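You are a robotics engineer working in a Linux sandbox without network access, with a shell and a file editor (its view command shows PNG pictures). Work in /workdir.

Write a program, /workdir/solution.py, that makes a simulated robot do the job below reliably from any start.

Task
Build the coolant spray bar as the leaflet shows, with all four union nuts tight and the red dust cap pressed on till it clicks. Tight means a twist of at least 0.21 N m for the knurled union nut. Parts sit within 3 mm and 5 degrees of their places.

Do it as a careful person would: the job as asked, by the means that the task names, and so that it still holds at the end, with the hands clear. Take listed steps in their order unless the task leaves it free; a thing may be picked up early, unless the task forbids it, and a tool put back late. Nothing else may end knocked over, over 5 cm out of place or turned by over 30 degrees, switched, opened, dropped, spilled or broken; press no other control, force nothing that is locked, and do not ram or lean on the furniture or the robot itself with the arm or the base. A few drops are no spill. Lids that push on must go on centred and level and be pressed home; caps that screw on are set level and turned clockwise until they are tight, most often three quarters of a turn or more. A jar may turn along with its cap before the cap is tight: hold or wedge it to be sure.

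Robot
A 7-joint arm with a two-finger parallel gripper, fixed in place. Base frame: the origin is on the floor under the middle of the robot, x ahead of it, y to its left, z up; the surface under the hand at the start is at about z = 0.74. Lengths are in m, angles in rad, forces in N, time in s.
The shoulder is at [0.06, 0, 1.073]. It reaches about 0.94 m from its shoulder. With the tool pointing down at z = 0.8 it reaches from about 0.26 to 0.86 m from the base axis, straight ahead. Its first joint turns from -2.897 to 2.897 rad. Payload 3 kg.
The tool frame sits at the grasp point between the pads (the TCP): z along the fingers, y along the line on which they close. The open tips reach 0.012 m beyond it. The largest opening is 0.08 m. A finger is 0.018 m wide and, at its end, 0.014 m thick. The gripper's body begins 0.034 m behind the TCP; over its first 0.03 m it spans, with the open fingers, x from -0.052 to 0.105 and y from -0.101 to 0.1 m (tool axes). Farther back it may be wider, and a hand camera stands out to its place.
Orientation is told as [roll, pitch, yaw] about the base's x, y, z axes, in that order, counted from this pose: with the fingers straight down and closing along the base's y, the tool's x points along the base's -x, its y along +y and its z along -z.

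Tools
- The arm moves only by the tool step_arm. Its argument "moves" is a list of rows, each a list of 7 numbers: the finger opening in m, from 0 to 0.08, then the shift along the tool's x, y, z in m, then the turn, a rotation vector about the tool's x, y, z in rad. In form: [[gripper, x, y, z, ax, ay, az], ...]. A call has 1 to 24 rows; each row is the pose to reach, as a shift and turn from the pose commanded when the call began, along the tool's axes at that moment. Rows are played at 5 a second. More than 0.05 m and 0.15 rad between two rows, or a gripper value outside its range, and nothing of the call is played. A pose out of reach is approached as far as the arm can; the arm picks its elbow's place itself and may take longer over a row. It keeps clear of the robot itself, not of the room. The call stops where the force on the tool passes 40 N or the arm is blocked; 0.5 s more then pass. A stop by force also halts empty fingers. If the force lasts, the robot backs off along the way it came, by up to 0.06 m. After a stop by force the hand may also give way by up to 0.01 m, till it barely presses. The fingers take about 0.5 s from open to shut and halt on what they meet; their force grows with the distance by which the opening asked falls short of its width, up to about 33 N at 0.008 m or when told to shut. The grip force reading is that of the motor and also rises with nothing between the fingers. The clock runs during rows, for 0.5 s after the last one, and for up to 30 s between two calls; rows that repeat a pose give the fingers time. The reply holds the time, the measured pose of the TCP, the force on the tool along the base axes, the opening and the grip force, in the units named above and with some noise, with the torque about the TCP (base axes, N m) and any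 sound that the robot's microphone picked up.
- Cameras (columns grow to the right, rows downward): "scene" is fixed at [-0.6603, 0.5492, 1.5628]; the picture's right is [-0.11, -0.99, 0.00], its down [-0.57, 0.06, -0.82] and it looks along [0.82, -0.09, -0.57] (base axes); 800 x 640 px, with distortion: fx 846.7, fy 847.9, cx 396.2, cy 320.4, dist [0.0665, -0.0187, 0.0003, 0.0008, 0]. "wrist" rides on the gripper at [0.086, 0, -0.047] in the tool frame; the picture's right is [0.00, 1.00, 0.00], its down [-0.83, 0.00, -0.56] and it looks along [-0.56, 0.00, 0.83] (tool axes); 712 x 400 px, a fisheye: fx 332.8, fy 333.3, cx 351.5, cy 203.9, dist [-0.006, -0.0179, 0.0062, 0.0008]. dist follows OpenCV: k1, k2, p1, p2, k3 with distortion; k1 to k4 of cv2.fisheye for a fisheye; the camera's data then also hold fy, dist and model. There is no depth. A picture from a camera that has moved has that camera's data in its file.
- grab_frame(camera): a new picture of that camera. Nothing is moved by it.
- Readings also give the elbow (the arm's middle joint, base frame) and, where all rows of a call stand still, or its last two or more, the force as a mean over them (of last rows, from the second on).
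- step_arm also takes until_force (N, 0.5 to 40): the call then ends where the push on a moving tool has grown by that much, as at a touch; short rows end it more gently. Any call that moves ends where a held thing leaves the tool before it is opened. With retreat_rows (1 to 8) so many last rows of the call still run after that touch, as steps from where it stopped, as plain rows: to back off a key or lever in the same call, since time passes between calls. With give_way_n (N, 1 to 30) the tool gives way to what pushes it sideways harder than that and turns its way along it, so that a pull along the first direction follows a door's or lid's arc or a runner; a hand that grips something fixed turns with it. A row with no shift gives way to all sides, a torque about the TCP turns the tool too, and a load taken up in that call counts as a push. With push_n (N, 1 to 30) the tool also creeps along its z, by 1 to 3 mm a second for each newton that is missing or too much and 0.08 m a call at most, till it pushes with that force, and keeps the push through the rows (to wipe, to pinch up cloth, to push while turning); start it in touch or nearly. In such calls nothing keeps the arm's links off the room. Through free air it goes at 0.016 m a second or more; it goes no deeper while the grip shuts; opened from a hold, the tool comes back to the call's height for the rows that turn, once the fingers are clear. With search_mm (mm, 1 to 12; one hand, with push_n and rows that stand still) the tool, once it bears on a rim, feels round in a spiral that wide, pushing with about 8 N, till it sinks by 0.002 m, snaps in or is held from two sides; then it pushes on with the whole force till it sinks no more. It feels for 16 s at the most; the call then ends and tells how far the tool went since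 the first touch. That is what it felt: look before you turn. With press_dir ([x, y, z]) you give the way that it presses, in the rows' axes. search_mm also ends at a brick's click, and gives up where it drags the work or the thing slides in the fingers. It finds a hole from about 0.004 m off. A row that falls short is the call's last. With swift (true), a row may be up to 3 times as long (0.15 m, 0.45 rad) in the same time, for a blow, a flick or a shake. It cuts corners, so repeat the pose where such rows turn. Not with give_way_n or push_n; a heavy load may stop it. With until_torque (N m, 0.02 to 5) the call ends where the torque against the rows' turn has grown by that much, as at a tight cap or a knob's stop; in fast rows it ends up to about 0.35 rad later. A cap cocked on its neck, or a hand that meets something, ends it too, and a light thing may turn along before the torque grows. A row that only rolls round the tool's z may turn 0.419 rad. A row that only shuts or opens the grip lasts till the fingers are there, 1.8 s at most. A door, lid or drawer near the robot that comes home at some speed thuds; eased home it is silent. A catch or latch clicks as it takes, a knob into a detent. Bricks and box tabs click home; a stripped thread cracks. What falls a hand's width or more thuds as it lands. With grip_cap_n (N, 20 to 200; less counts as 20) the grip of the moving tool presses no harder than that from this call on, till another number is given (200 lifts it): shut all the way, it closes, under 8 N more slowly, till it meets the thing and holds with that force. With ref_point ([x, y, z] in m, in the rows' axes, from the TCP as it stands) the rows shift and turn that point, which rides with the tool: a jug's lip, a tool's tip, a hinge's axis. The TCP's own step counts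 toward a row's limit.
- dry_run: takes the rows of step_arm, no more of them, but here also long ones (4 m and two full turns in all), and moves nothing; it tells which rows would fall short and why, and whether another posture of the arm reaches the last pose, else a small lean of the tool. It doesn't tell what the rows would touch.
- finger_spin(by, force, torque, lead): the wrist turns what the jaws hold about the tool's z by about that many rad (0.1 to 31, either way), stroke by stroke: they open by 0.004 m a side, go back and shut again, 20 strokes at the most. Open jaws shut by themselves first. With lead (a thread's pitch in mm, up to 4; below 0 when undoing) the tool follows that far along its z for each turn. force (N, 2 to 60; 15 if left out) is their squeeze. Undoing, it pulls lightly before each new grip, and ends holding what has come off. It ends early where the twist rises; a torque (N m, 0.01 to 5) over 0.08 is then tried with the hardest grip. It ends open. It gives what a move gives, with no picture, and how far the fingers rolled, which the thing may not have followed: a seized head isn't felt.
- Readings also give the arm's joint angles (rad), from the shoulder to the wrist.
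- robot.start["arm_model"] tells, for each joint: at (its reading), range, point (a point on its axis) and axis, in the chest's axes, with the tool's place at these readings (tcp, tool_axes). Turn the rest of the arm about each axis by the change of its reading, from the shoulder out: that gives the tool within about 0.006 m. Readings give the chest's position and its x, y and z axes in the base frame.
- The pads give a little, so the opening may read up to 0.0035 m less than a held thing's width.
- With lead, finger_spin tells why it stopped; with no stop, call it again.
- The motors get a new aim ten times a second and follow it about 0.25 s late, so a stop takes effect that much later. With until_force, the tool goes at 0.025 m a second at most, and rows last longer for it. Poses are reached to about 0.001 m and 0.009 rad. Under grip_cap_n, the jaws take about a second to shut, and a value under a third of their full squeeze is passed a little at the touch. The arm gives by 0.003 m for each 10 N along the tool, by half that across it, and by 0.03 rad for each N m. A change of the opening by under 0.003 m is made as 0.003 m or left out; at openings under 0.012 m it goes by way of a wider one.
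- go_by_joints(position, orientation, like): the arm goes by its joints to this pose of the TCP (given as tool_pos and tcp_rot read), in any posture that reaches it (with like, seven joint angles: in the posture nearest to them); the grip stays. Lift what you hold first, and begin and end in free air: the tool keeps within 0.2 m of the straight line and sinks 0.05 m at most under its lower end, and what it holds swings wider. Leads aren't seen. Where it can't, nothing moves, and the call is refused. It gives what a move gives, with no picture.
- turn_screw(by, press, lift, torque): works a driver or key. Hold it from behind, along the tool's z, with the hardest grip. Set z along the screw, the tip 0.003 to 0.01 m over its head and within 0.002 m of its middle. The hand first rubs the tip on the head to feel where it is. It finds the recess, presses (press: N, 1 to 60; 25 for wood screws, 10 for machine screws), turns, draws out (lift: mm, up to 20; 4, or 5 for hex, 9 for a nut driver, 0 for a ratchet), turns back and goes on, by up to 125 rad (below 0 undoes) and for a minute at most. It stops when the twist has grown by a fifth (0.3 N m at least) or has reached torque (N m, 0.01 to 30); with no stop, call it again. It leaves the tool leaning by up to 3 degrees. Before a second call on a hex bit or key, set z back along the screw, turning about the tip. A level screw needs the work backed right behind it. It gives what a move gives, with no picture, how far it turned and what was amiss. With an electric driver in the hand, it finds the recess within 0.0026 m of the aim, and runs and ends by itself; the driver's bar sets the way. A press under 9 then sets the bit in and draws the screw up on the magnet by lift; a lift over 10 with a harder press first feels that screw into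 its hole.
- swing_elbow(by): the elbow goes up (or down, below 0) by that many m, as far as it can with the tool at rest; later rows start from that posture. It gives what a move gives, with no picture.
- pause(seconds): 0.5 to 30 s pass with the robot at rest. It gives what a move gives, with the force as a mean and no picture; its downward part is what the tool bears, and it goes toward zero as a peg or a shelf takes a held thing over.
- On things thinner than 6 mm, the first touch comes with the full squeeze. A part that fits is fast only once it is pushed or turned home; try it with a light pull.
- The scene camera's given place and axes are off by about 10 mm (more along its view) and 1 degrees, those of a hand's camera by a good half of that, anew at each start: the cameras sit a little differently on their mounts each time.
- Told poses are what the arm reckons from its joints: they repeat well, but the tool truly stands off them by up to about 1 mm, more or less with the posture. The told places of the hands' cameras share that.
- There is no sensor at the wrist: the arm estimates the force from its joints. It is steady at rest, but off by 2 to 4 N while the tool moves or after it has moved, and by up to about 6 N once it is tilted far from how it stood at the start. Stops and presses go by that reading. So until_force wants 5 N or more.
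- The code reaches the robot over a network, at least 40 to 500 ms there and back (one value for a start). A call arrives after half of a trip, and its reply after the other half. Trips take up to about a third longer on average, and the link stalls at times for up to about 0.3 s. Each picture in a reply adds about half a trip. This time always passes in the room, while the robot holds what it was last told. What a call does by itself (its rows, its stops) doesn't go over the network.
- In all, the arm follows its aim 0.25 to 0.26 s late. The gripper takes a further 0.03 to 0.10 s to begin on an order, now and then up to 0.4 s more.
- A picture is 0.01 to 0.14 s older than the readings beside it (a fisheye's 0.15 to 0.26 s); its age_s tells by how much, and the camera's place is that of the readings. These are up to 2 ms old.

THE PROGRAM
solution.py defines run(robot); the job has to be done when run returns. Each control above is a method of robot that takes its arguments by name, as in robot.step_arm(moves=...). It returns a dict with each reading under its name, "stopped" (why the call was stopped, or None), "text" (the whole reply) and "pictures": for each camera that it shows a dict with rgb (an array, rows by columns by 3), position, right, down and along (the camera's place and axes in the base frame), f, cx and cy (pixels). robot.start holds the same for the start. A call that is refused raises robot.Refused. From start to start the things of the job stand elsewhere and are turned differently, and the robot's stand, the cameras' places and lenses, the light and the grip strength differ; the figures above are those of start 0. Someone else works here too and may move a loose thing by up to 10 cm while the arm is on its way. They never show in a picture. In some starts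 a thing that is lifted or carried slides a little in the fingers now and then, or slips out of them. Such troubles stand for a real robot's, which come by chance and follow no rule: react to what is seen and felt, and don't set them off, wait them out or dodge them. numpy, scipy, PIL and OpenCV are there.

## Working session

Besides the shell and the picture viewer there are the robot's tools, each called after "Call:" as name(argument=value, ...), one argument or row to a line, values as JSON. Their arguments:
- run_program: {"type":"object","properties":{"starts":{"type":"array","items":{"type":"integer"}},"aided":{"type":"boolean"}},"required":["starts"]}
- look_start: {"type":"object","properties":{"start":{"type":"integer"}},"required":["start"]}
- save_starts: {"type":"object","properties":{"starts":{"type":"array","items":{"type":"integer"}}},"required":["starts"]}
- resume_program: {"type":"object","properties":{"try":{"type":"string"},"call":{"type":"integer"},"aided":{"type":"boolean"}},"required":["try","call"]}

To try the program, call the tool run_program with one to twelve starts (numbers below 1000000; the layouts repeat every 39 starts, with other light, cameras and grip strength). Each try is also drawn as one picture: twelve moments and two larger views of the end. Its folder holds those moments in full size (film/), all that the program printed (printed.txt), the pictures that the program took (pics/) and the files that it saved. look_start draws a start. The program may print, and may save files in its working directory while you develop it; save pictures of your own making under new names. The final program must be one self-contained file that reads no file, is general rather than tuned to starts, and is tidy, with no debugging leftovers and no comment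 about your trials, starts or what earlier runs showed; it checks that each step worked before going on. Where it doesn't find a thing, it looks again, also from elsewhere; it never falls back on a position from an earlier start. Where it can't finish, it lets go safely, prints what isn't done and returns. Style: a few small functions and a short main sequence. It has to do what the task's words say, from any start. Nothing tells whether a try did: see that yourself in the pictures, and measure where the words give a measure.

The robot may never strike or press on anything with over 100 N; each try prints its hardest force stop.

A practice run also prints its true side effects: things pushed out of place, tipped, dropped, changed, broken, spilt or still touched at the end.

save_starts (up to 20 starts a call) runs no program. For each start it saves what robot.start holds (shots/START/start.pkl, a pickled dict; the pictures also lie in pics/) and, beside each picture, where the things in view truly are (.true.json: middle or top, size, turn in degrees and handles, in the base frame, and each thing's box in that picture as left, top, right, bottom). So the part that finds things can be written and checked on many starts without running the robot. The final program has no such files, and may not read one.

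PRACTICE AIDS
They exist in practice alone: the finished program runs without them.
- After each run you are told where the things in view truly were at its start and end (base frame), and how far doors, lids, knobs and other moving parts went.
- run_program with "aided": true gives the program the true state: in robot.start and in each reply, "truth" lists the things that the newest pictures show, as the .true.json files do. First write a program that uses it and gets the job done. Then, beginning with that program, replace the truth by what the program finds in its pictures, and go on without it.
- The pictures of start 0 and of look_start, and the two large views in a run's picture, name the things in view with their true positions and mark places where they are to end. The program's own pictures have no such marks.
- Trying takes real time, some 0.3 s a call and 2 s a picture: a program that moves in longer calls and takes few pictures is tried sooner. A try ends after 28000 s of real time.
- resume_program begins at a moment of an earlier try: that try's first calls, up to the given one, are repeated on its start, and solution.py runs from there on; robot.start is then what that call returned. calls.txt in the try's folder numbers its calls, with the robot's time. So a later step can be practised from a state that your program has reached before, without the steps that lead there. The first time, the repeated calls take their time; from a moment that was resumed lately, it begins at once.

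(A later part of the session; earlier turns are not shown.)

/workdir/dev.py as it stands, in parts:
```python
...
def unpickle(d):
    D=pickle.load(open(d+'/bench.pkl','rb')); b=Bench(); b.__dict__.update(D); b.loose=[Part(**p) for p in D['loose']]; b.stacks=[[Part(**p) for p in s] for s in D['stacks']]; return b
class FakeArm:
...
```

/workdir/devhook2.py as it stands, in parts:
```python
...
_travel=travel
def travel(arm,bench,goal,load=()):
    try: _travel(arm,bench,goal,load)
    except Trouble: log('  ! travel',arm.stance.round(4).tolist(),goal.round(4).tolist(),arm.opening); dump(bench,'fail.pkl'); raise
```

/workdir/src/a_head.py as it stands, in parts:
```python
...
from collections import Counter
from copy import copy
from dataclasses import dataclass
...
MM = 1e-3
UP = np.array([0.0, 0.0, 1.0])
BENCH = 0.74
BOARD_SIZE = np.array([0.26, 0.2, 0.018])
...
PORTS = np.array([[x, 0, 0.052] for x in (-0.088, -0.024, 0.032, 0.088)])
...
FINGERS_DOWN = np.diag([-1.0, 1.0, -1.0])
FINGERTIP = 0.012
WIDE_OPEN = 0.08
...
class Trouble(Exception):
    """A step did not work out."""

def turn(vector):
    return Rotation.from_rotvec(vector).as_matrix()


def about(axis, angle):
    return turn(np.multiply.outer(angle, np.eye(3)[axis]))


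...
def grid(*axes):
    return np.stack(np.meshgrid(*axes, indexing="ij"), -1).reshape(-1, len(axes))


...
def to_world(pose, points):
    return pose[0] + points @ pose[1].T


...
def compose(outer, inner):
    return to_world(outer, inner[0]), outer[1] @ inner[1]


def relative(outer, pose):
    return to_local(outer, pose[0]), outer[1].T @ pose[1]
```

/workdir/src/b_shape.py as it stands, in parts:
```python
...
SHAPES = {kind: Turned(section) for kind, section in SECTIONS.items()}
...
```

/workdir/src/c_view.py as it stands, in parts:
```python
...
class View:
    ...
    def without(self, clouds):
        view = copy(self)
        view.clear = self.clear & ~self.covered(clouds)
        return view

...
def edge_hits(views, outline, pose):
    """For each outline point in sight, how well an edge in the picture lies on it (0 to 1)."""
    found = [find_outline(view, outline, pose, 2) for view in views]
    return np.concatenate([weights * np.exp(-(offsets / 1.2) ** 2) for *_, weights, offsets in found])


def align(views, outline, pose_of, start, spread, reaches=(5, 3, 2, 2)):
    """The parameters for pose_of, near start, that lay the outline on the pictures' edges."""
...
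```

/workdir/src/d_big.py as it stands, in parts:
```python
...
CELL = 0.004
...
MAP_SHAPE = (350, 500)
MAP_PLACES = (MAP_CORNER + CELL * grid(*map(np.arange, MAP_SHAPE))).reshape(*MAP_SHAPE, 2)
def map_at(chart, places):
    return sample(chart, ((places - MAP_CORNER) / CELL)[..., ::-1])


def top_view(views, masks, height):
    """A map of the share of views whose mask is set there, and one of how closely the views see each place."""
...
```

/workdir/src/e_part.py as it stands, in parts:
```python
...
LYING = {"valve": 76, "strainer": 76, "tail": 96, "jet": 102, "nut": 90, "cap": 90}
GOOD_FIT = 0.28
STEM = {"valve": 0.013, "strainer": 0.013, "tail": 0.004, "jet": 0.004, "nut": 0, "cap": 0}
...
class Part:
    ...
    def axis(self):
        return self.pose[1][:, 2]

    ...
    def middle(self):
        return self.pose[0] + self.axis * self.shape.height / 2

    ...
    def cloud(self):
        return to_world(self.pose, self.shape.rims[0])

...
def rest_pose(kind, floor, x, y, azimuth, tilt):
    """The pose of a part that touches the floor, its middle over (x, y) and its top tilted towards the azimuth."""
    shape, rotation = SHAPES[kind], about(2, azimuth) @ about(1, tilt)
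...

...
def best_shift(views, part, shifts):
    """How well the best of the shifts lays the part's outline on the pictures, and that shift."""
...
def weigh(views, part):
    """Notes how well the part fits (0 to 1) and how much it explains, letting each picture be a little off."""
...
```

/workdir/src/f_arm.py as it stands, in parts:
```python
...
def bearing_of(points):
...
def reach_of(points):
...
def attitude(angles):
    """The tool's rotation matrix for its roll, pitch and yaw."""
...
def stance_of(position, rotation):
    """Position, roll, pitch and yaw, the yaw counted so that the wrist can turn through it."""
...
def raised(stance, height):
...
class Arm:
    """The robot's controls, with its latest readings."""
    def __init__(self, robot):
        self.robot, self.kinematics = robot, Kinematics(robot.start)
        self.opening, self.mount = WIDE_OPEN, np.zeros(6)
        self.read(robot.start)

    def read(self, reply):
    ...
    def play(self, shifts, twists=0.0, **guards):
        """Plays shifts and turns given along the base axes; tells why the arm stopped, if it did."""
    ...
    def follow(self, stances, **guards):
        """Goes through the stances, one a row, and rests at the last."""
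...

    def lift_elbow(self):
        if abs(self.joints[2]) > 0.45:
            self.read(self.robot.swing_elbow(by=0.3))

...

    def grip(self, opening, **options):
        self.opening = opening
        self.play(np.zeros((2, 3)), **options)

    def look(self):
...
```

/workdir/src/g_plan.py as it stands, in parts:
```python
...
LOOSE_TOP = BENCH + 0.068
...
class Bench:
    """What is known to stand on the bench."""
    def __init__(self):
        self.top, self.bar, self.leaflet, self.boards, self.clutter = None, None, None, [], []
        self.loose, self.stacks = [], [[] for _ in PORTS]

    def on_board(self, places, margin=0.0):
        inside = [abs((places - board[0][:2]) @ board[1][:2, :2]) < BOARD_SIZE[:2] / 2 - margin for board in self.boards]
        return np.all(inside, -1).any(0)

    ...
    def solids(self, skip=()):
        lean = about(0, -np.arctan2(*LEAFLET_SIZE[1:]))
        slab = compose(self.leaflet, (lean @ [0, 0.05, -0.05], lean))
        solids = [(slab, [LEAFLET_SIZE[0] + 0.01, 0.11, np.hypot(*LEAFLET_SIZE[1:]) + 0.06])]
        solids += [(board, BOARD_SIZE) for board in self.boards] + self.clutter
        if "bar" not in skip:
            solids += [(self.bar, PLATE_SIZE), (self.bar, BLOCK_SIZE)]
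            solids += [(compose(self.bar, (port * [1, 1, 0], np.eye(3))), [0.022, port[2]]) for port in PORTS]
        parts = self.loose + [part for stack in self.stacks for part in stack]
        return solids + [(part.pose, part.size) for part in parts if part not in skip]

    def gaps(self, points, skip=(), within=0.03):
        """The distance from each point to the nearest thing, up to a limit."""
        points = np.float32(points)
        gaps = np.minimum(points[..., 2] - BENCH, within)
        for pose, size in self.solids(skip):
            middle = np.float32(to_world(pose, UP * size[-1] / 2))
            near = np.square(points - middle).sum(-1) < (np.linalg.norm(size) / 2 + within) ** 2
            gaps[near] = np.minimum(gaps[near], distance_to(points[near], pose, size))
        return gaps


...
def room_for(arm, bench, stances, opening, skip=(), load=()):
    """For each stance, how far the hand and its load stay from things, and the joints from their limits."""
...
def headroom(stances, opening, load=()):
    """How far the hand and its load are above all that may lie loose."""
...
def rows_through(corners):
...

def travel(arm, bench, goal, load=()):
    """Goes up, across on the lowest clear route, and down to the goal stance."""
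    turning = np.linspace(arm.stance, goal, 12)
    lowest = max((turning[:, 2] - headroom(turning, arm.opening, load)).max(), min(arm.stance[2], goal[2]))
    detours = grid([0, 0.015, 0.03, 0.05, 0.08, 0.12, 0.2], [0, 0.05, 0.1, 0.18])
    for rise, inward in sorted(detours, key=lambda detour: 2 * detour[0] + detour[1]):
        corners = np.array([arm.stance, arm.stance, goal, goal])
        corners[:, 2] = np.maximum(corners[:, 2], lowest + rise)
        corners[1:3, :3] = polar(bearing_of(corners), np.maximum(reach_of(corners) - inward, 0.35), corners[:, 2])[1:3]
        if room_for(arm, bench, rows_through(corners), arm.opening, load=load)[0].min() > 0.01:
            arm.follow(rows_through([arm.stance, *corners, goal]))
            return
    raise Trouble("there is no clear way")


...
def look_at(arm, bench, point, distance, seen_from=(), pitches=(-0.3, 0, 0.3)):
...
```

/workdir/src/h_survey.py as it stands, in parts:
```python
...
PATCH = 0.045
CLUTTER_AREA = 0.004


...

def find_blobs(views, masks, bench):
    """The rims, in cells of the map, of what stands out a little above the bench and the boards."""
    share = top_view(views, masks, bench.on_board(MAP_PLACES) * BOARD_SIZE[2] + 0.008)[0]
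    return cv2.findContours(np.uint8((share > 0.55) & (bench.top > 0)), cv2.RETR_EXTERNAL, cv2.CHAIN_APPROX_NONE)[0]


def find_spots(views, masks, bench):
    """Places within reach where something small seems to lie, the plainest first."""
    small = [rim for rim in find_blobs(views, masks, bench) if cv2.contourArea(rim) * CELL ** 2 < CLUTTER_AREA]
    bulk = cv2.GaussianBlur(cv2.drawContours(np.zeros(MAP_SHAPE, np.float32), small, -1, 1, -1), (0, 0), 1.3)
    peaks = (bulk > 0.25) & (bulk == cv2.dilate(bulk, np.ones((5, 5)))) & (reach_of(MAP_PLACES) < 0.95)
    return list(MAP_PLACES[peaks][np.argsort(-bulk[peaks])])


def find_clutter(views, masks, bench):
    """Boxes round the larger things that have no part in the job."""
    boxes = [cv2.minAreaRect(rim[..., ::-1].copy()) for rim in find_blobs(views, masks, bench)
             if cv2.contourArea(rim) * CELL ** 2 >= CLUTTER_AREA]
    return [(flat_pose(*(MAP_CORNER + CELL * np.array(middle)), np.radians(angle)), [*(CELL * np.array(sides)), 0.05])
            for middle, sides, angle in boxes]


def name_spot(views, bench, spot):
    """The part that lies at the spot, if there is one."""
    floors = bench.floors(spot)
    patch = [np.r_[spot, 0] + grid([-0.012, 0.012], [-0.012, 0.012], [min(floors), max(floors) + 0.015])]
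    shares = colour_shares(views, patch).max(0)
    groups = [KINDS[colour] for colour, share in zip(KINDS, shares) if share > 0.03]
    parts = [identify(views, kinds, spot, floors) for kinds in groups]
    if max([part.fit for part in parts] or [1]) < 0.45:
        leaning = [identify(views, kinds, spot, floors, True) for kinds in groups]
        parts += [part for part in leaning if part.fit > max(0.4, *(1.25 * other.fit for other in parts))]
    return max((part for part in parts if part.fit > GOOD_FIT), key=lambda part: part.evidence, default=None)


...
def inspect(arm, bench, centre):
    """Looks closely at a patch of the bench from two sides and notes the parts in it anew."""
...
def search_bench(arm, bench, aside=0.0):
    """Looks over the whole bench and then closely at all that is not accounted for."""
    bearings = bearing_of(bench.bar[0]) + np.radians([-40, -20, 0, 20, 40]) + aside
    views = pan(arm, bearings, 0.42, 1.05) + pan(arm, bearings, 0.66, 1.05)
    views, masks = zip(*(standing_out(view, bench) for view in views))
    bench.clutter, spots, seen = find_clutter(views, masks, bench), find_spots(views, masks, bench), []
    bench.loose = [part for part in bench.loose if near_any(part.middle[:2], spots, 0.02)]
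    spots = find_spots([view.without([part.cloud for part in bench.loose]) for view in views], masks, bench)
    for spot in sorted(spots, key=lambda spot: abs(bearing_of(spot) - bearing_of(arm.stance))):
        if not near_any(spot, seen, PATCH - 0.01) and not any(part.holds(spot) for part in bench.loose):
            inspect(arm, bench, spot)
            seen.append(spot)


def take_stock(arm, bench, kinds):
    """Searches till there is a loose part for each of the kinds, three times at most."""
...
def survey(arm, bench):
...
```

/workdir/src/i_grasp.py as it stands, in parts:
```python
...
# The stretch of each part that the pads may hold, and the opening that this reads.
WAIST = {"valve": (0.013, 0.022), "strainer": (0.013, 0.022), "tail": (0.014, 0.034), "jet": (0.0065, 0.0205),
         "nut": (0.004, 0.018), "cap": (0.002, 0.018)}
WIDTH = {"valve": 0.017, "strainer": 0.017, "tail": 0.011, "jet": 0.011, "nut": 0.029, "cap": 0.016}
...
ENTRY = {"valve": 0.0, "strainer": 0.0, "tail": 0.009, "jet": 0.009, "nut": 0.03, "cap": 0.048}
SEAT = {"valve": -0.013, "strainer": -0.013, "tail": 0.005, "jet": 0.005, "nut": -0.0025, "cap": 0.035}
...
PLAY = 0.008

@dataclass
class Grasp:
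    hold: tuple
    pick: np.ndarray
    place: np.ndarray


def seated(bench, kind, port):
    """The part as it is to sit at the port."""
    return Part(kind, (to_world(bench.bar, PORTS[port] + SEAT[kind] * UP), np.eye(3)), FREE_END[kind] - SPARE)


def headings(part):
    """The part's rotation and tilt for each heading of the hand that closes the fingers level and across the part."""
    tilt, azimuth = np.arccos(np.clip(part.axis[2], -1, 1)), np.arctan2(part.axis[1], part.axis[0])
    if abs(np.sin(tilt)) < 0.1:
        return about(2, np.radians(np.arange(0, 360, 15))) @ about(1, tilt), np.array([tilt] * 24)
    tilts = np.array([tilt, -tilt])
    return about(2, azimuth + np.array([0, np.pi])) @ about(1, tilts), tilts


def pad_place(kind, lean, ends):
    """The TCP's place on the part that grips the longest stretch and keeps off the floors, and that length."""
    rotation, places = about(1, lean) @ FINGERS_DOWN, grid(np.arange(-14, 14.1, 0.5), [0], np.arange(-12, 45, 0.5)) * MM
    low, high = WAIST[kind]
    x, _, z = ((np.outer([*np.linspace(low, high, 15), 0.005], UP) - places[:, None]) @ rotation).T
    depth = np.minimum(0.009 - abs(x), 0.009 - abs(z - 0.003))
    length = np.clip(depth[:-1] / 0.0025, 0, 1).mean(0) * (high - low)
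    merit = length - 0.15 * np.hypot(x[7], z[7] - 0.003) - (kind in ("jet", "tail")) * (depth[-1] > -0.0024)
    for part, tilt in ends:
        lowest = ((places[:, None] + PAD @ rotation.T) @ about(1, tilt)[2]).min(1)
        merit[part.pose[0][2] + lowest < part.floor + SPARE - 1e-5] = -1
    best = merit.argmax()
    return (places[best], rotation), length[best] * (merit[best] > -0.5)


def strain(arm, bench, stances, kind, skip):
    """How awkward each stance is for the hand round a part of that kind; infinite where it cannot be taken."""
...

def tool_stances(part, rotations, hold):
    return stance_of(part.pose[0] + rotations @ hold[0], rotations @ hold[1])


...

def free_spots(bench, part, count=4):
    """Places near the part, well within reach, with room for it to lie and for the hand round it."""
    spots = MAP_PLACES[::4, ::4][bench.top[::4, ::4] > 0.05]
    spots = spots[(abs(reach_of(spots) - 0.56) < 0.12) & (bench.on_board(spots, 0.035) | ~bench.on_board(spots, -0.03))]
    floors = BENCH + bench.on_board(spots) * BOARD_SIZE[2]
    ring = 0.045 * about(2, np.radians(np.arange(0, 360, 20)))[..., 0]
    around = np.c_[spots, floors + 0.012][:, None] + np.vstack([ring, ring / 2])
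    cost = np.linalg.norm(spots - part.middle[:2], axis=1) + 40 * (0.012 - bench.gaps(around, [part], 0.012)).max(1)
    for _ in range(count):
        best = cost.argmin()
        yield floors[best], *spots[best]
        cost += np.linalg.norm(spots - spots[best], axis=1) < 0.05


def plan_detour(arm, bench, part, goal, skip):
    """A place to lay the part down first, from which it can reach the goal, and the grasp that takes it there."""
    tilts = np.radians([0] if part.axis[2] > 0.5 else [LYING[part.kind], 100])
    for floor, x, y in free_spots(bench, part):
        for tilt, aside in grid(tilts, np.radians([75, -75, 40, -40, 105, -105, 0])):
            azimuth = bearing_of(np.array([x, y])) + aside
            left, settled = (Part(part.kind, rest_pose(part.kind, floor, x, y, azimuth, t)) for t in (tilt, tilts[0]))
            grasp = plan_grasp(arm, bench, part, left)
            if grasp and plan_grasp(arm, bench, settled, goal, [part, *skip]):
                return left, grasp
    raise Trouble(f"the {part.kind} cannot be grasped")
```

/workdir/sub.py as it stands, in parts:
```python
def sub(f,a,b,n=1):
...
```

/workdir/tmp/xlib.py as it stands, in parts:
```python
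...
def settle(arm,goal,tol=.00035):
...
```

View /workdir/tmp/c.png

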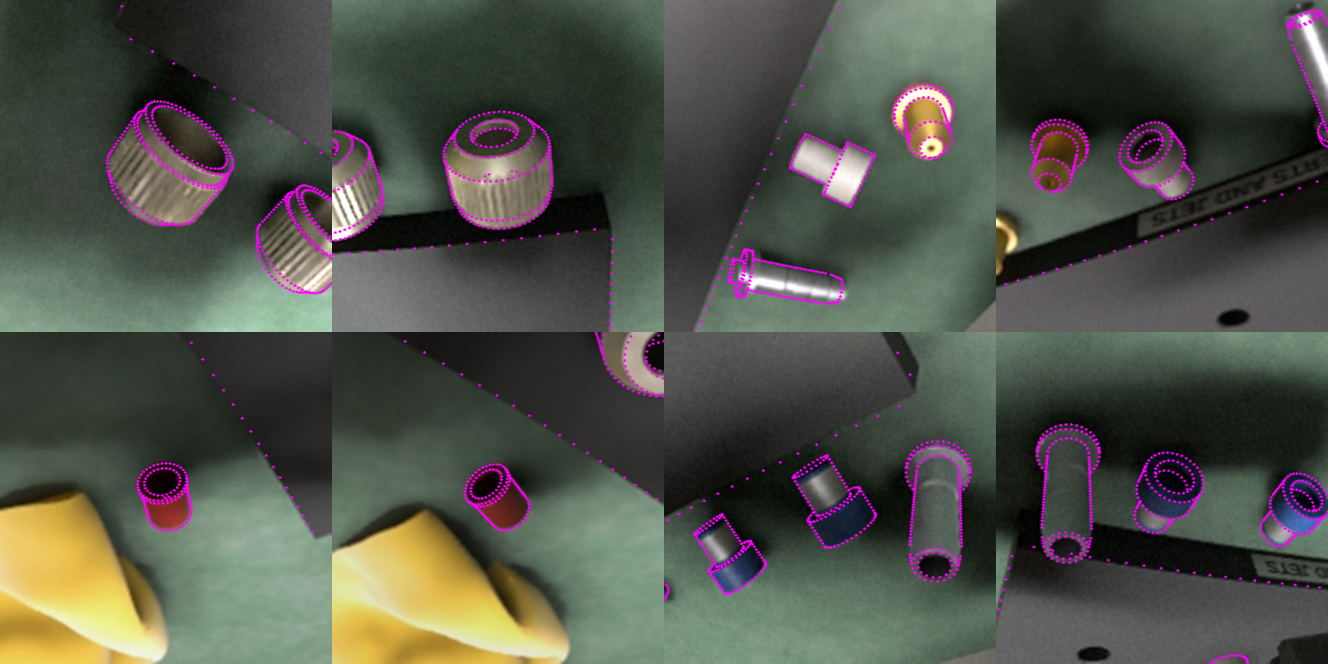

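```bash
cd /workdir && python3 - <<'E'
from sub import sub
# clutter as a distance map
s=open('src/h_survey.py').read(); i=s.index('def find_blobs'); j=s.index('def name_spot')
s=s[:i]+'''def find_blobs(views, masks, bench):
    """A map of what stands out a little above the bench and the boards."""
    share = top_view(views, masks, bench.on_board(MAP_PLACES) * BOARD_SIZE[2] + 0.008)[0]
    rims = cv2.findContours(np.uint8((share > 0.55) & (bench.top > 0)), cv2.RETR_EXTERNAL, cv2.CHAIN_APPROX_NONE)[0]
    return cv2.drawContours(np.zeros(MAP_SHAPE, np.uint8), rims, -1, 1, -1)


def find_spots(views, masks, bench):
    """Places within reach where something small seems to lie, the plainest first."""
    bulk = cv2.GaussianBlur(np.float32(find_blobs(views, masks, bench) * (bench.clutter > 0.006)), (0, 0), 1.3)
    peaks = (bulk > 0.25) & (bulk == cv2.dilate(bulk, np.ones((5, 5)))) & (reach_of(MAP_PLACES) < 0.93)
    return list(MAP_PLACES[peaks][np.argsort(-bulk[peaks])])


def find_clutter(views, masks, bench):
    """A map of the distance to anything too large to be a part."""
    disc = cv2.getStructuringElement(cv2.MORPH_ELLIPSE, (11, 11))
    large = cv2.morphologyEx(find_blobs(views, masks, bench), cv2.MORPH_OPEN, disc)
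    return CELL * np.minimum(cv2.distanceTransform(1 - large, cv2.DIST_L2, 5), 100)


'''+s[j:]
s=s.replace('CLUTTER_AREA = 0.004\n','')
s=s.replace('''    bench.clutter, spots, seen = find_clutter(views, masks, bench), find_spots(views, masks, bench), []
''','''    bench.clutter = find_clutter(views, masks, bench)
    spots, seen = find_spots(views, masks, bench), []
''')
open('src/h_survey.py','w').write(s)
sub('g_plan.py','''        self.top, self.bar, self.leaflet, self.boards, self.clutter = None, None, None, [], []
''','''        self.top, self.clutter = None, np.ones(MAP_SHAPE, np.float32)
        self.bar, self.leaflet, self.boards = None, None, []
''')
sub('g_plan.py',' for board in self.boards] + self.clutter',' for board in self.boards]')
sub('g_plan.py','''        gaps = np.minimum(points[..., 2] - BENCH, within)
''','''        heights = points[..., 2] - BENCH
        gaps = np.minimum(np.minimum(heights, within), np.maximum(map_at(self.clutter, points[..., :2]), heights - 0.04))
''')
sub('g_plan.py','def travel(arm, bench, goal, load=()):','def travel(arm, bench, goal):')
sub('g_plan.py','''    turning = np.linspace(arm.stance, goal, 12)
''','''    turning, opening = np.linspace(arm.stance, goal, 12), max(arm.opening, arm.width)
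    load = [arm.held.cloud[::3]] if arm.held else []
''')
sub('g_plan.py','headroom(turning, arm.opening, load)','headroom(turning, opening, load)')
sub('g_plan.py','rows_through(corners), arm.opening, load=load)','rows_through(corners), opening, load=load)')
sub('f_arm.py','''        self.opening, self.mount = WIDE_OPEN, np.zeros(6)
''','''        self.opening, self.mount, self.held = WIDE_OPEN, np.zeros(6), None
''')
sub('f_arm.py','''    def lift_elbow(self):''','''    def settle(self, stance, tolerance):
        """Goes to a stance close by, again and again till the hand lands on it."""
        for _ in range(6):
            if np.linalg.norm((stance - self.stance) * [1, 1, 0, 0.03, 0.03, 0]) > tolerance:
                self.follow(rows_through([self.stance, stance])[1:] if np.ptp(stance - self.stance) > 0.03 else stance[None])

    def lift_elbow(self):''')
sub('f_arm.py','''    def grip(self, opening''','''    def lower(self, height, force, step=0.002):
        """Lowers the TCP to the height, or till it meets the force; tells how much is left to go."""
        while self.stance[2] - height > 0.0003:
            depth = min(self.stance[2] - height, 24 * step)
            if self.shift(-depth * UP, step, until_force=force) or depth < 24 * step:
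                break
        return self.stance[2] - height

    def grip(self, opening''')
# holds as 4-vectors
s=open('src/i_grasp.py').read()
s=s.replace('''@dataclass
class Grasp:
    hold: tuple
    pick: np.ndarray
    place: np.ndarray
''','''@dataclass
class Move:
    """A part's way to a goal. The hold is the place of its foot in the tool frame, and the tool's pitch against it."""
    part: Part
    goal: Part
    hold: np.ndarray
    pick: np.ndarray
    place: np.ndarray


def held_pose(hold):
    return hold[:3], FINGERS_DOWN @ about(1, -hold[3])


def hold_of(pose):
    return np.r_[pose[0], np.arctan2(pose[1][0, 2], -pose[1][2, 2])]


def stances_for(foot, yaws, tilt, hold):
    """The stances, one for each heading, in which the held part has its foot there and that tilt."""
    rotations = attitude(grid([0], [tilt + hold[3]], yaws))
    return stance_of(foot - rotations @ hold[:3], rotations)
''')
i=s.index('def headings'); j=s.index('def pad_place')
s=s[:i]+'''def headings(part):
    """The headings of the hand that close the fingers level and across the part, by the tilt that it has for them."""
    tilt, azimuth = np.arccos(np.clip(part.axis[2], -1, 1)), np.arctan2(part.axis[1], part.axis[0])
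    if np.sin(tilt) < 0.1:
        return {tilt: np.radians(np.arange(0, 360, 15))}
    return {tilt: [azimuth], -tilt: [azimuth + np.pi]}


'''+s[j:]
s=s.replace('''"""The TCP's place on the part that grips the longest stretch and keeps off the floors, and that length."""''','''"""The hold that grips the longest stretch and keeps the pads off the floors, and that length."""''')
s=s.replace('return (places[best], rotation), length','return np.r_[-places[best] @ rotation, lean], length')
i=s.index('def tool_stances'); j=s.index('def free_spots')
s=s[:i]+'''def plan_move(arm, bench, part, goal, limit, skip=()):
    """The easiest way, with a cost under the limit, to take the part to the goal in one grasp."""
    starts, ends, options, best = headings(part), headings(goal), [], None
    for first, last, pitch in grid(list(starts), list(ends), np.radians(np.arange(-40, 57, 4))):
        final = (pitch - first + last + np.pi) % (2 * np.pi) - np.pi
        if -1.0 < final < 1.35:
            options.append((pitch ** 2 + (2 if final < 0 else 1.2) * final ** 2, first, last, pitch - first))
    for cost, first, last, lean in sorted(options):
        if cost >= limit:
            break
        hold, length = pad_place(part.kind, lean, [(part, first), (goal, last)])
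        cost, stances = cost + (0.5 * max(0.007 - length, 0) / MM if length > 0.002 else np.inf), []
        for end, yaws, tilt in ((part, starts[first], first), (goal, ends[last], last)):
            if cost < limit:
                choice = stances_for(end.pose[0], yaws, tilt, hold)
                costs = strain(arm, bench, choice, part.kind, [part, *skip])
                cost, stances = cost + costs.min(), stances + [choice[costs.argmin()]]
        if cost < limit:
            best, limit = Move(part, goal, hold, *stances), cost
    return best


'''+s[j:]
i=s.index('def plan_detour')
s=s[:i]+'''def plan_detour(arm, bench, part, port, limit):
    """A move that lays the part down in a place from which it can reach the port."""
    if not plan_move(arm, bench, part, part, limit):
        return None
    tilts = np.radians([0] if part.axis[2] > 0.5 else [LYING[part.kind], 100])
    for floor, x, y in free_spots(bench, part.middle[:2]):
        for tilt, aside in grid(tilts, np.radians([75, -75, 40, -40, 105, -105, 0] if tilts[0] else [0])):
            azimuth = bearing_of(np.array([x, y])) + aside
            left, settled = (Part(part.kind, rest_pose(part.kind, floor, x, y, azimuth, t)) for t in (tilt, tilts[0]))
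            move = plan_move(arm, bench, part, left, limit)
            if move and plan_move(arm, bench, settled, seated(bench, part.kind, port), 7, [part, *bench.stacks[port]]):
                return move


def moves_towards(arm, bench, kind, port):
    """Moves that bring a part of the kind nearer to the port, or None where there is none; the simplest first."""
    goal, skip = seated(bench, kind, port), bench.stacks[port] * (kind != "nut")
    parts = sorted((part for part in bench.loose if part.kind == kind), key=lambda part: (part.fit < 0.4, -part.axis[2]))
    for limit in (7.5, 14):
        yield from (plan_move(arm, bench, part, goal, limit, skip) for part in parts)
        yield from (plan_detour(arm, bench, part, port, limit) for part in parts)
        for part in parts:
            near = [other for other in bench.loose if 0 < np.linalg.norm(other.middle - part.middle) < 0.07]
            if not plan_move(arm, bench, part, part, limit) and plan_move(arm, bench, part, part, limit, near):
                near.sort(key=lambda other: np.linalg.norm(other.middle - part.middle))
                yield from (plan_detour(arm, bench, other, port, limit) for other in near)
'''
s=s.replace('def free_spots(bench, part, count=4):','def free_spots(bench, near, count=5):').replace('"""Places near the part, well within reach, with room for it to lie and for the hand round it."""','"""Places (floor, x, y) well within reach that have room for a part and the hand round it."""')
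s=s.replace('spots - part.middle[:2], axis=1) + 40 * (0.012 - bench.gaps(around, [part], 0.012)).max(1)','spots - near, axis=1) + 40 * (0.012 - bench.gaps(around, within=0.012)).max(1)')
open('src/i_grasp.py','w').write(s)
E
cat > src/j_steps.py <<'E'

# ---------------------------------------------------------------- handling a part

def above(arm, stance, opening):
    """The stance lifted till the hand and its load are over all that may lie loose."""
    return raised(stance, max(0.02, -headroom(stance[None], opening, [arm.held.cloud] if arm.held else [])[0]))


def refit(view, part):
    """The resting part, moved a little to where the view shows it."""
    tilt, azimuth = np.arccos(np.clip(part.axis[2], -1, 1)), np.arctan2(part.axis[1], part.axis[0])

    def pose_of(x):
        return rest_pose(part.kind, part.floor - part.sunk, *x, tilt)

    place = align([view], part.outline, pose_of, [*part.middle[:2], azimuth], [MM, MM, 0.05], (6, 4, 3, 2))
    return weigh([view], Part(part.kind, pose_of(place), part.sunk))


def find_in_hand(view, held):
    """The held part, in the tool frame, as the view shows it; it may have slid or turned between the pads."""
    def pose_of(hold):
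        return compose(view.tool, held_pose(hold))

    def fitted(start, spread):
        hold = align([view], held.outline, pose_of, start, [spread, 0.5 * MM, spread, 80 * spread], (4, 3, 2, 2))
        return weigh([view], Part(held.kind, pose_of(hold)))

    expected = hold_of(held.pose)
    best = fitted(expected, 0.5 * MM)
    shifts, rough = grid(np.arange(-9, 10), [0], np.arange(-9, 10)) * MM @ view.tool[1].T, []
    for lean in np.radians(np.arange(-60, 61, 10)):
        start = hold_of(compose((0.003 * UP, about(1, lean)), (held.pose[0] - 0.003 * UP, held.pose[1])))
        merit, shift = best_shift([view], Part(held.kind, pose_of(start)), shifts)
        rough.append((merit, start + np.r_[shift @ view.tool[1], 0]))
    for _, start in sorted(rough, key=lambda entry: -entry[0])[:3]:
        other = fitted(start, 2 * MM)
        best = other if other.evidence > max(best.evidence, 0) * 1.15 + 4 else best
    if best.fit < 0.2:
        raise Trouble(f"the {held.kind} is not in the fingers as it should be")
    return Part(held.kind, relative(view.tool, best.pose), fit=best.fit)


def pick(arm, bench, move):
    """Checks that the part is still there, takes it and lifts it."""
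    part, arm.opening = move.part, WIDE_OPEN
    travel(arm, bench, above(arm, move.pick, WIDE_OPEN))
    arm.lift_elbow()
    seen = refit(arm.look().without([other.cloud for other in bench.loose if other is not part]), part)
    bench.loose.remove(part)
    if seen.fit < GOOD_FIT or np.linalg.norm(seen.middle - part.middle) > 0.004:
        inspect(arm, bench, part.middle[:2])
        raise Trouble(f"the {part.kind} is not where it was")
    stance = stance_of(*compose(seen.pose, relative(rest_like(part, seen), (move.pick[:3], attitude(move.pick[3:])))))
    stance[5] = move.pick[5] + (stance[5] - move.pick[5] + np.pi) % (2 * np.pi) - np.pi
    arm.grip(WIDTH[part.kind] + PLAY)
    top = raised(stance, arm.stance[2] - stance[2])
    arm.settle(top, 0.0006)
    arm.lower(stance[2] + 0.008, 9, 0.004)
    if arm.lower(stance[2], 7) < 0.002:
        arm.grip(0.0)
    if arm.opening or abs(arm.width - WIDTH[part.kind]) > 0.0025:
        arm.grip(WIDTH[part.kind] + PLAY)
        arm.shift(UP * (top[2] - arm.stance[2]))
        inspect(arm, bench, part.middle[:2])
        raise Trouble(f"the fingers missed the {part.kind}")
    arm.held = Part(part.kind, held_pose(hold_of(relative(arm.pose, seen.pose)) * [1, 0, 1, 1]))
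    if arm.shift(0.02 * UP, 0.005):
        raise Trouble(f"the {part.kind} did not come up")


def rest_like(part, other):
    """The part's pose, spun about its axis to be most like the other's."""
    spin = other.pose[1].T @ part.pose[1]
    return part.pose[0], part.pose[1] @ about(2, -np.arctan2(spin[1, 0] - spin[0, 1], spin[0, 0] + spin[1, 1]))


def put_down(arm, bench, stance, floor):
    """Lowers the held part to the floor under the stance and lets go of it."""
    top = above(arm, stance, arm.width)
    travel(arm, bench, top)
    with suppress(Trouble):
        arm.held = find_in_hand(arm.look(), arm.held)
    spot = to_world(arm.pose, arm.held.middle)[:2]
    height = arm.stance[2] - (headroom(arm.stance[None], arm.width, [arm.held.cloud])[0] + LOOSE_TOP - floor) + 0.0007
    arm.lower(height + 0.008, 9, 0.004)
    arm.lower(height, 6)
    let_go(arm, top[2] - height)
    inspect(arm, bench, spot)


def let_go(arm, lift):
    arm.grip(arm.width + PLAY)
    arm.held = None
    arm.shift(UP * lift, 0.008)
    arm.opening = WIDE_OPEN


def locate_port(view, bench, port):
    """Where the port's top is by this view; the arm's reckoning is a little off in every posture."""
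    view = view.without([part.cloud for stack in bench.stacks for part in stack])

    def pose_of(x):
        return bench.bar[0] + x[:3], about(2, x[3]) @ bench.bar[1]

    pose = pose_of(align([view], bar_outline, pose_of, np.zeros(4), [0.3 * MM] * 3 + [0.002], (6, 4, 3, 2)))
    hits = edge_hits([view], bar_outline, pose)
    if hits.sum() < 0.2 * len(hits):
        raise BarMoved("the bar is not where it was")
    return to_world(pose, PORTS[port])


def locate_seated(view, part, top, spread=(0.4, 0.4, 0.05)):
    """The part at its seat over that top of a port, as the view shows it."""
    def pose_of(foot):
        return foot, np.eye(3)

    foot = align([view], part.outline, pose_of, top + UP * SEAT[part.kind], np.multiply(spread, MM), (5, 3, 2, 2))
    return weigh([view], Part(part.kind, pose_of(foot), part.sunk))


def take_aim(arm, bench, port):
    """The stance that seats the held part, from a look at it and at the port."""
    view, kind = arm.look(), arm.held.kind
    arm.held = find_in_hand(view, arm.held)
    view = view.without([to_world(arm.pose, arm.held.cloud)])
    top = locate_port(view, bench, port)
    if kind in ("nut", "cap"):
        nozzle = locate_seated(view, bench.stacks[port][1], top)
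        top[:2] += (nozzle.pose[0] - top)[:2] * (nozzle.fit > GOOD_FIT)
    stance = stances_for(top + UP * SEAT[kind], [arm.stance[5]], 0, hold_of(arm.held.pose))[0]
    stance[5] = arm.stance[5]
    if room_for(arm, bench, raised(stance, 0.002)[None], arm.width + PLAY, bench.stacks[port])[0][0] < 0:
        raise Trouble(f"the {kind} has slid too far in the fingers")
    return stance


def insert(arm, bench, move, port):
    """Brings the held part over the port and lowers it to its seat, feeling for the hole where it has to."""
    kind = move.goal.kind
    depth = ENTRY["cap" if (kind, port) == ("nut", 0) else kind] - SEAT[kind]
    travel(arm, bench, raised(move.place, depth + 0.014))
    arm.lift_elbow()
    for _ in range(3):
        seat = take_aim(arm, bench, port)
        hover, before = raised(seat, depth + 0.007), arm.stance
        arm.settle(hover, 0.00035)
        if np.linalg.norm((hover - before) * [1, 1, 0, 0.03, 0.03, 0]) < 0.002:
            break
    if kind == "cap":
        arm.lower(seat[2] + depth - 0.005, 7)
        return let_go(arm, 0.03)
    left = arm.lower(seat[2] + 0.0005, 6)
    if left > 0.0018:
        arm.play(np.zeros((3, 3)), push_n=6, search_mm=3.5, press_dir=(-UP @ arm.pose[1]).tolist())
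        left = arm.lower(seat[2] + 0.0005, 6)
    if left > 0.0018:
        raise Trouble(f"the {kind} does not go in")
    let_go(arm, 0.035)


def is_seated(arm, bench, kind, port):
    """Whether the part sits at the port: by a look from where the hand is, or else from other sides."""
    views, part = [], seated(bench, kind, port)
    part.sunk = STEM[kind]
    for _ in range(3):
        views.append(look_at(arm, bench, part.middle, 0.14, views) if views else arm.look())
        top = locate_port(views[-1], bench, port)
        seen = locate_seated(views[-1], part, top, (0.4, 0.4, 1))
        if seen.fit > GOOD_FIT + 0.05 and np.linalg.norm(seen.pose[0] - top - UP * SEAT[kind]) < 0.002:
            return True
    return False


def spin_stance(arm, bench, top, height):
    """The easiest upright stance over the top of a port, with the fingertips that high above it."""
    stances = stances_for(top + UP * (height + FINGERTIP), np.radians(np.arange(0, 360, 15)), 0, np.zeros(4))
    return stances[strain(arm, bench, stances, "nut", []).argmin()]


def tighten(arm, bench, port):
    """Spins the nut down till the wrist feels the torque."""
    arm.opening = WIDTH["nut"] + PLAY + 0.002
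    stance = spin_stance(arm, bench, to_world(bench.bar, PORTS[port]), SEAT["nut"] + 0.0125)
    travel(arm, bench, raised(stance, 0.035))
    arm.lift_elbow()
    stance[:2] = locate_port(arm.look(), bench, port)[:2]
    arm.settle(raised(stance, 0.035), 0.0005)
    if arm.lower(stance[2], 8, 0.003) > 0.002:
        raise Trouble("the fingers cannot get round the nut")
    for _ in range(4):
        arm.read(arm.robot.finger_spin(by=20, force=20, torque=NUT_TORQUE, lead=1.5))
        if "rose to the torque" in arm.reply["text"]:
            return let_go(arm, 0.04)
    raise Trouble("the nut does not get tight")


def press_cap(arm, bench):
    """Presses on the cap with the closed fingertips till it clicks."""
    arm.opening = 0.0
    stance = spin_stance(arm, bench, to_world(bench.bar, PORTS[0]), SEAT["cap"] + SHAPES["cap"].height)
    travel(arm, bench, raised(stance, 0.03))
    stance[:2] = locate_port(arm.look(), bench, 0)[:2]
    arm.settle(raised(stance, 0.03), 0.0005)
    arm.lower(stance[2] - 0.002, 6)
    for push in (8, 12, 16, 20, 25, 30, 35):
        arm.play(np.zeros((10, 3)), push_n=push)
        if "click" in arm.reply["text"]:
            return arm.shift(UP * 0.04)
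    arm.shift(UP * 0.04)
    raise Trouble("the cap does not click")
E
cat > src/k_main.py <<'E'

# ---------------------------------------------------------------- the job

NUT_TORQUE = 0.3
STEPS = ([("valve", 0)] + [("strainer", port) for port in (1, 2, 3)] + [("tail", 0)]
         + [("jet", port) for port in (1, 2, 3)] + [("nut", port) for port in range(4)] + [("cap", 0)])


def steps_left(bench):
    return [(kind, port) for kind, port in STEPS if kind not in [part.kind for part in bench.stacks[port]]]


def advance(arm, bench):
    """Does the next step of the leaflet, or a move that it needs first."""
    steps = steps_left(bench)
    kind, port = steps[0]
    take_stock(arm, bench, [kind for kind, _ in steps])
    move = next(filter(None, moves_towards(arm, bench, kind, port)), None)
    if not move:
        bench.loose = [part for part in bench.loose if part.kind != kind]
        raise Trouble(f"there is no {kind} that can be taken")
    pick(arm, bench, move)
    if not move.goal.sunk:
        return put_down(arm, bench, move.place, move.goal.floor)
    insert(arm, bench, move, port)
    if kind != "cap" and not is_seated(arm, bench, kind, port):
        raise Trouble(f"the {kind} is not seated")
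    bench.stacks[port].append(seated(bench, kind, port))
    if kind == "nut":
        tighten(arm, bench, port)
    if kind == "cap":
        press_cap(arm, bench)


def recover(arm, bench):
    """Backs off upwards and lays down whatever is in the fingers."""
    arm.shift(UP * max(0.88 - arm.stance[2], 0.01), 0.008)
    if arm.held and arm.width > 0.005:
        floor, x, y = next(free_spots(bench, arm.stance[:2]))
        stances = stances_for([x, y, floor + 0.02], np.radians(np.arange(0, 360, 15)), 0, np.zeros(4))
        put_down(arm, bench, stances[strain(arm, bench, stances, arm.held.kind, []).argmin()], floor)
    arm.held, arm.opening = None, WIDE_OPEN


def run(robot):
    arm, bench = Arm(robot), Bench()
    survey(arm, bench)
    for _ in range(30):
        if not steps_left(bench):
            break
        try:
            advance(arm, bench)
        except Trouble as trouble:
            print(trouble)
            recover(arm, bench)
E
python3 - <<'E'
from sub import sub
sub('a_head.py','from copy import copy','from contextlib import suppress\nfrom copy import copy')
sub('a_head.py','''def turn(vector):''','''class BarMoved(Trouble):
    """The bar has to be found anew."""


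def turn(vector):''')
sub('/workdir/devhook2.py','''def travel(arm,bench,goal,load=()):
    try: _travel(arm,bench,goal,load)''','''def travel(arm,bench,goal):
    try: _travel(arm,bench,goal)''')
sub('/workdir/dev.py',"b.__dict__.update(D);","b.__dict__.update(D); b.clutter=b.clutter if isinstance(b.clutter,np.ndarray) else Bench().clutter;")
E
cat > tmp/t13.py <<'E'
import sys; sys.path.insert(0,'/workdir')
from dev import *
D=[f'runs/014_start{s}' for s in (1,2,3,4,7,10,12)]+sorted(glob.glob('runs/015_*'))
if len(sys.argv)>1: D=sys.argv[1:]
arm=FakeArm()
for d in D:
    b=unpickle(d); t0=time.time(); out=[]
    for kind,port in STEPS:
        for _ in range(5):
            m=next(filter(None,moves_towards(arm,b,kind,port)),None)
            if not m: out.append('%s%d FAIL'%(kind,port)); break
            p=m.part; tilt=np.degrees(np.arccos(np.clip(p.axis[2],-1,1))); b.loose.remove(p)
            if abs(m.pick[4])+abs(m.place[4])>.3 or not m.goal.sunk: out.append('%s t%.0f %s%.0f/%.0f'%(p.kind,tilt,'' if m.goal.sunk else 'D%.2f '%np.linalg.norm(p.middle-m.goal.middle),np.degrees(m.pick[4]),np.degrees(m.place[4])))
            if m.goal.sunk: b.stacks[port].append(m.goal); break
            g=m.goal; b.loose.append(Part(g.kind,rest_pose(g.kind,g.floor,*g.middle[:2],np.arctan2(g.axis[1],g.axis[0]),0 if g.axis[2]>.9 else np.radians(LYING[g.kind])),fit=.5))
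    print(d[-2:],'%.0fs'%(time.time()-t0),'; '.join(out),flush=True)
E
python3 tmp/t13.py
```

```text
t1 2s jet t102 D0.07 0/0; jet t102 56/-46
t2 4s strainer t180 D0.07 52/-28; strainer t76 24/-52; nut t90 D0.12 0/0; nut t90 44/-46
t3 4s jet t0 -20/-20; nut t0 36/36; nut t180 D0.20 52/-38; nut t90 36/-54
t4 13s tail t0 24/24; nut t180 D0.09 -28/52; nut t90 52/-38
t7 2s tail t96 D0.08 0/0; tail t96 52/-44; jet t102 52/-50; cap0 FAIL
10 20s valve t76 -8/68; tail t96 -24/72; nut2 FAIL; nut3 FAIL
12 5s nut t0 32/32; nut t90 D0.19 36/36; nut t90 52/-38; nut t90 D0.07 0/0; nut t90 52/-38
t0 2s jet t102 -28/74; jet t102 D0.07 8/8; jet t102 52/-50
13 14s valve t76 52/-24; strainer t0 -20/-20; jet t102 -28/74; jet t102 D0.15 4/4; jet t102 52/-50; nut t0 44/44; nut t0 -20/-20; cap t0 -20/-20
14 12s jet t0 D0.08 4/4; valve t76 -20/56; strainer t76 D0.10 24/24; strainer t76 28/-48; tail t96 -24/72; cap t90 D0.15 -12/-12; cap t90 40/-50
20 4s strainer t76 -20/56; strainer t76 -20/56; jet t102 D0.07 0/0; jet t102 -28/74; nut t0 -12/-12; nut t0 -12/-12; cap t90 -28/62
23 4s strainer t76 -24/52; jet t0 -12/-12; jet t102 D0.07 20/20; jet t102 -28/74; nut t0 -12/-12; nut t0 -20/-20
t5 8s valve t76 D0.06 4/4; valve t76 28/-48; tail t96 D0.09 4/4; tail t96 52/-44; jet t102 -28/74; cap0 FAIL
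t8 5s nut t0 44/44; nut t90 D0.16 32/32; nut t90 52/-38; cap t0 40/40
t9 5s strainer t76 -24/52; tail t0 D0.07 0/-0; strainer t76 -20/56; jet t0 -12/-12; jet t0 -12/-12; nut t0 12/12
```

```bash
cd /workdir && wc -l src/*.py && cat build.sh
```

```text
   83 src/a_head.py
   93 src/b_shape.py
  153 src/c_view.py
  102 src/d_big.py
  119 src/e_part.py
  125 src/f_arm.py
  149 src/g_plan.py
  154 src/h_survey.py
  142 src/i_grasp.py
  211 src/j_steps.py
   55 src/k_main.py
 1386 total
#!/bin/bash
# build.sh [dev files...] : solution.py = src + given dev files
cd /workdir; cat src/*.py "$@" > solution.py; python3 -c "import ast;ast.parse(open('solution.py').read())" && wc -l solution.py
```

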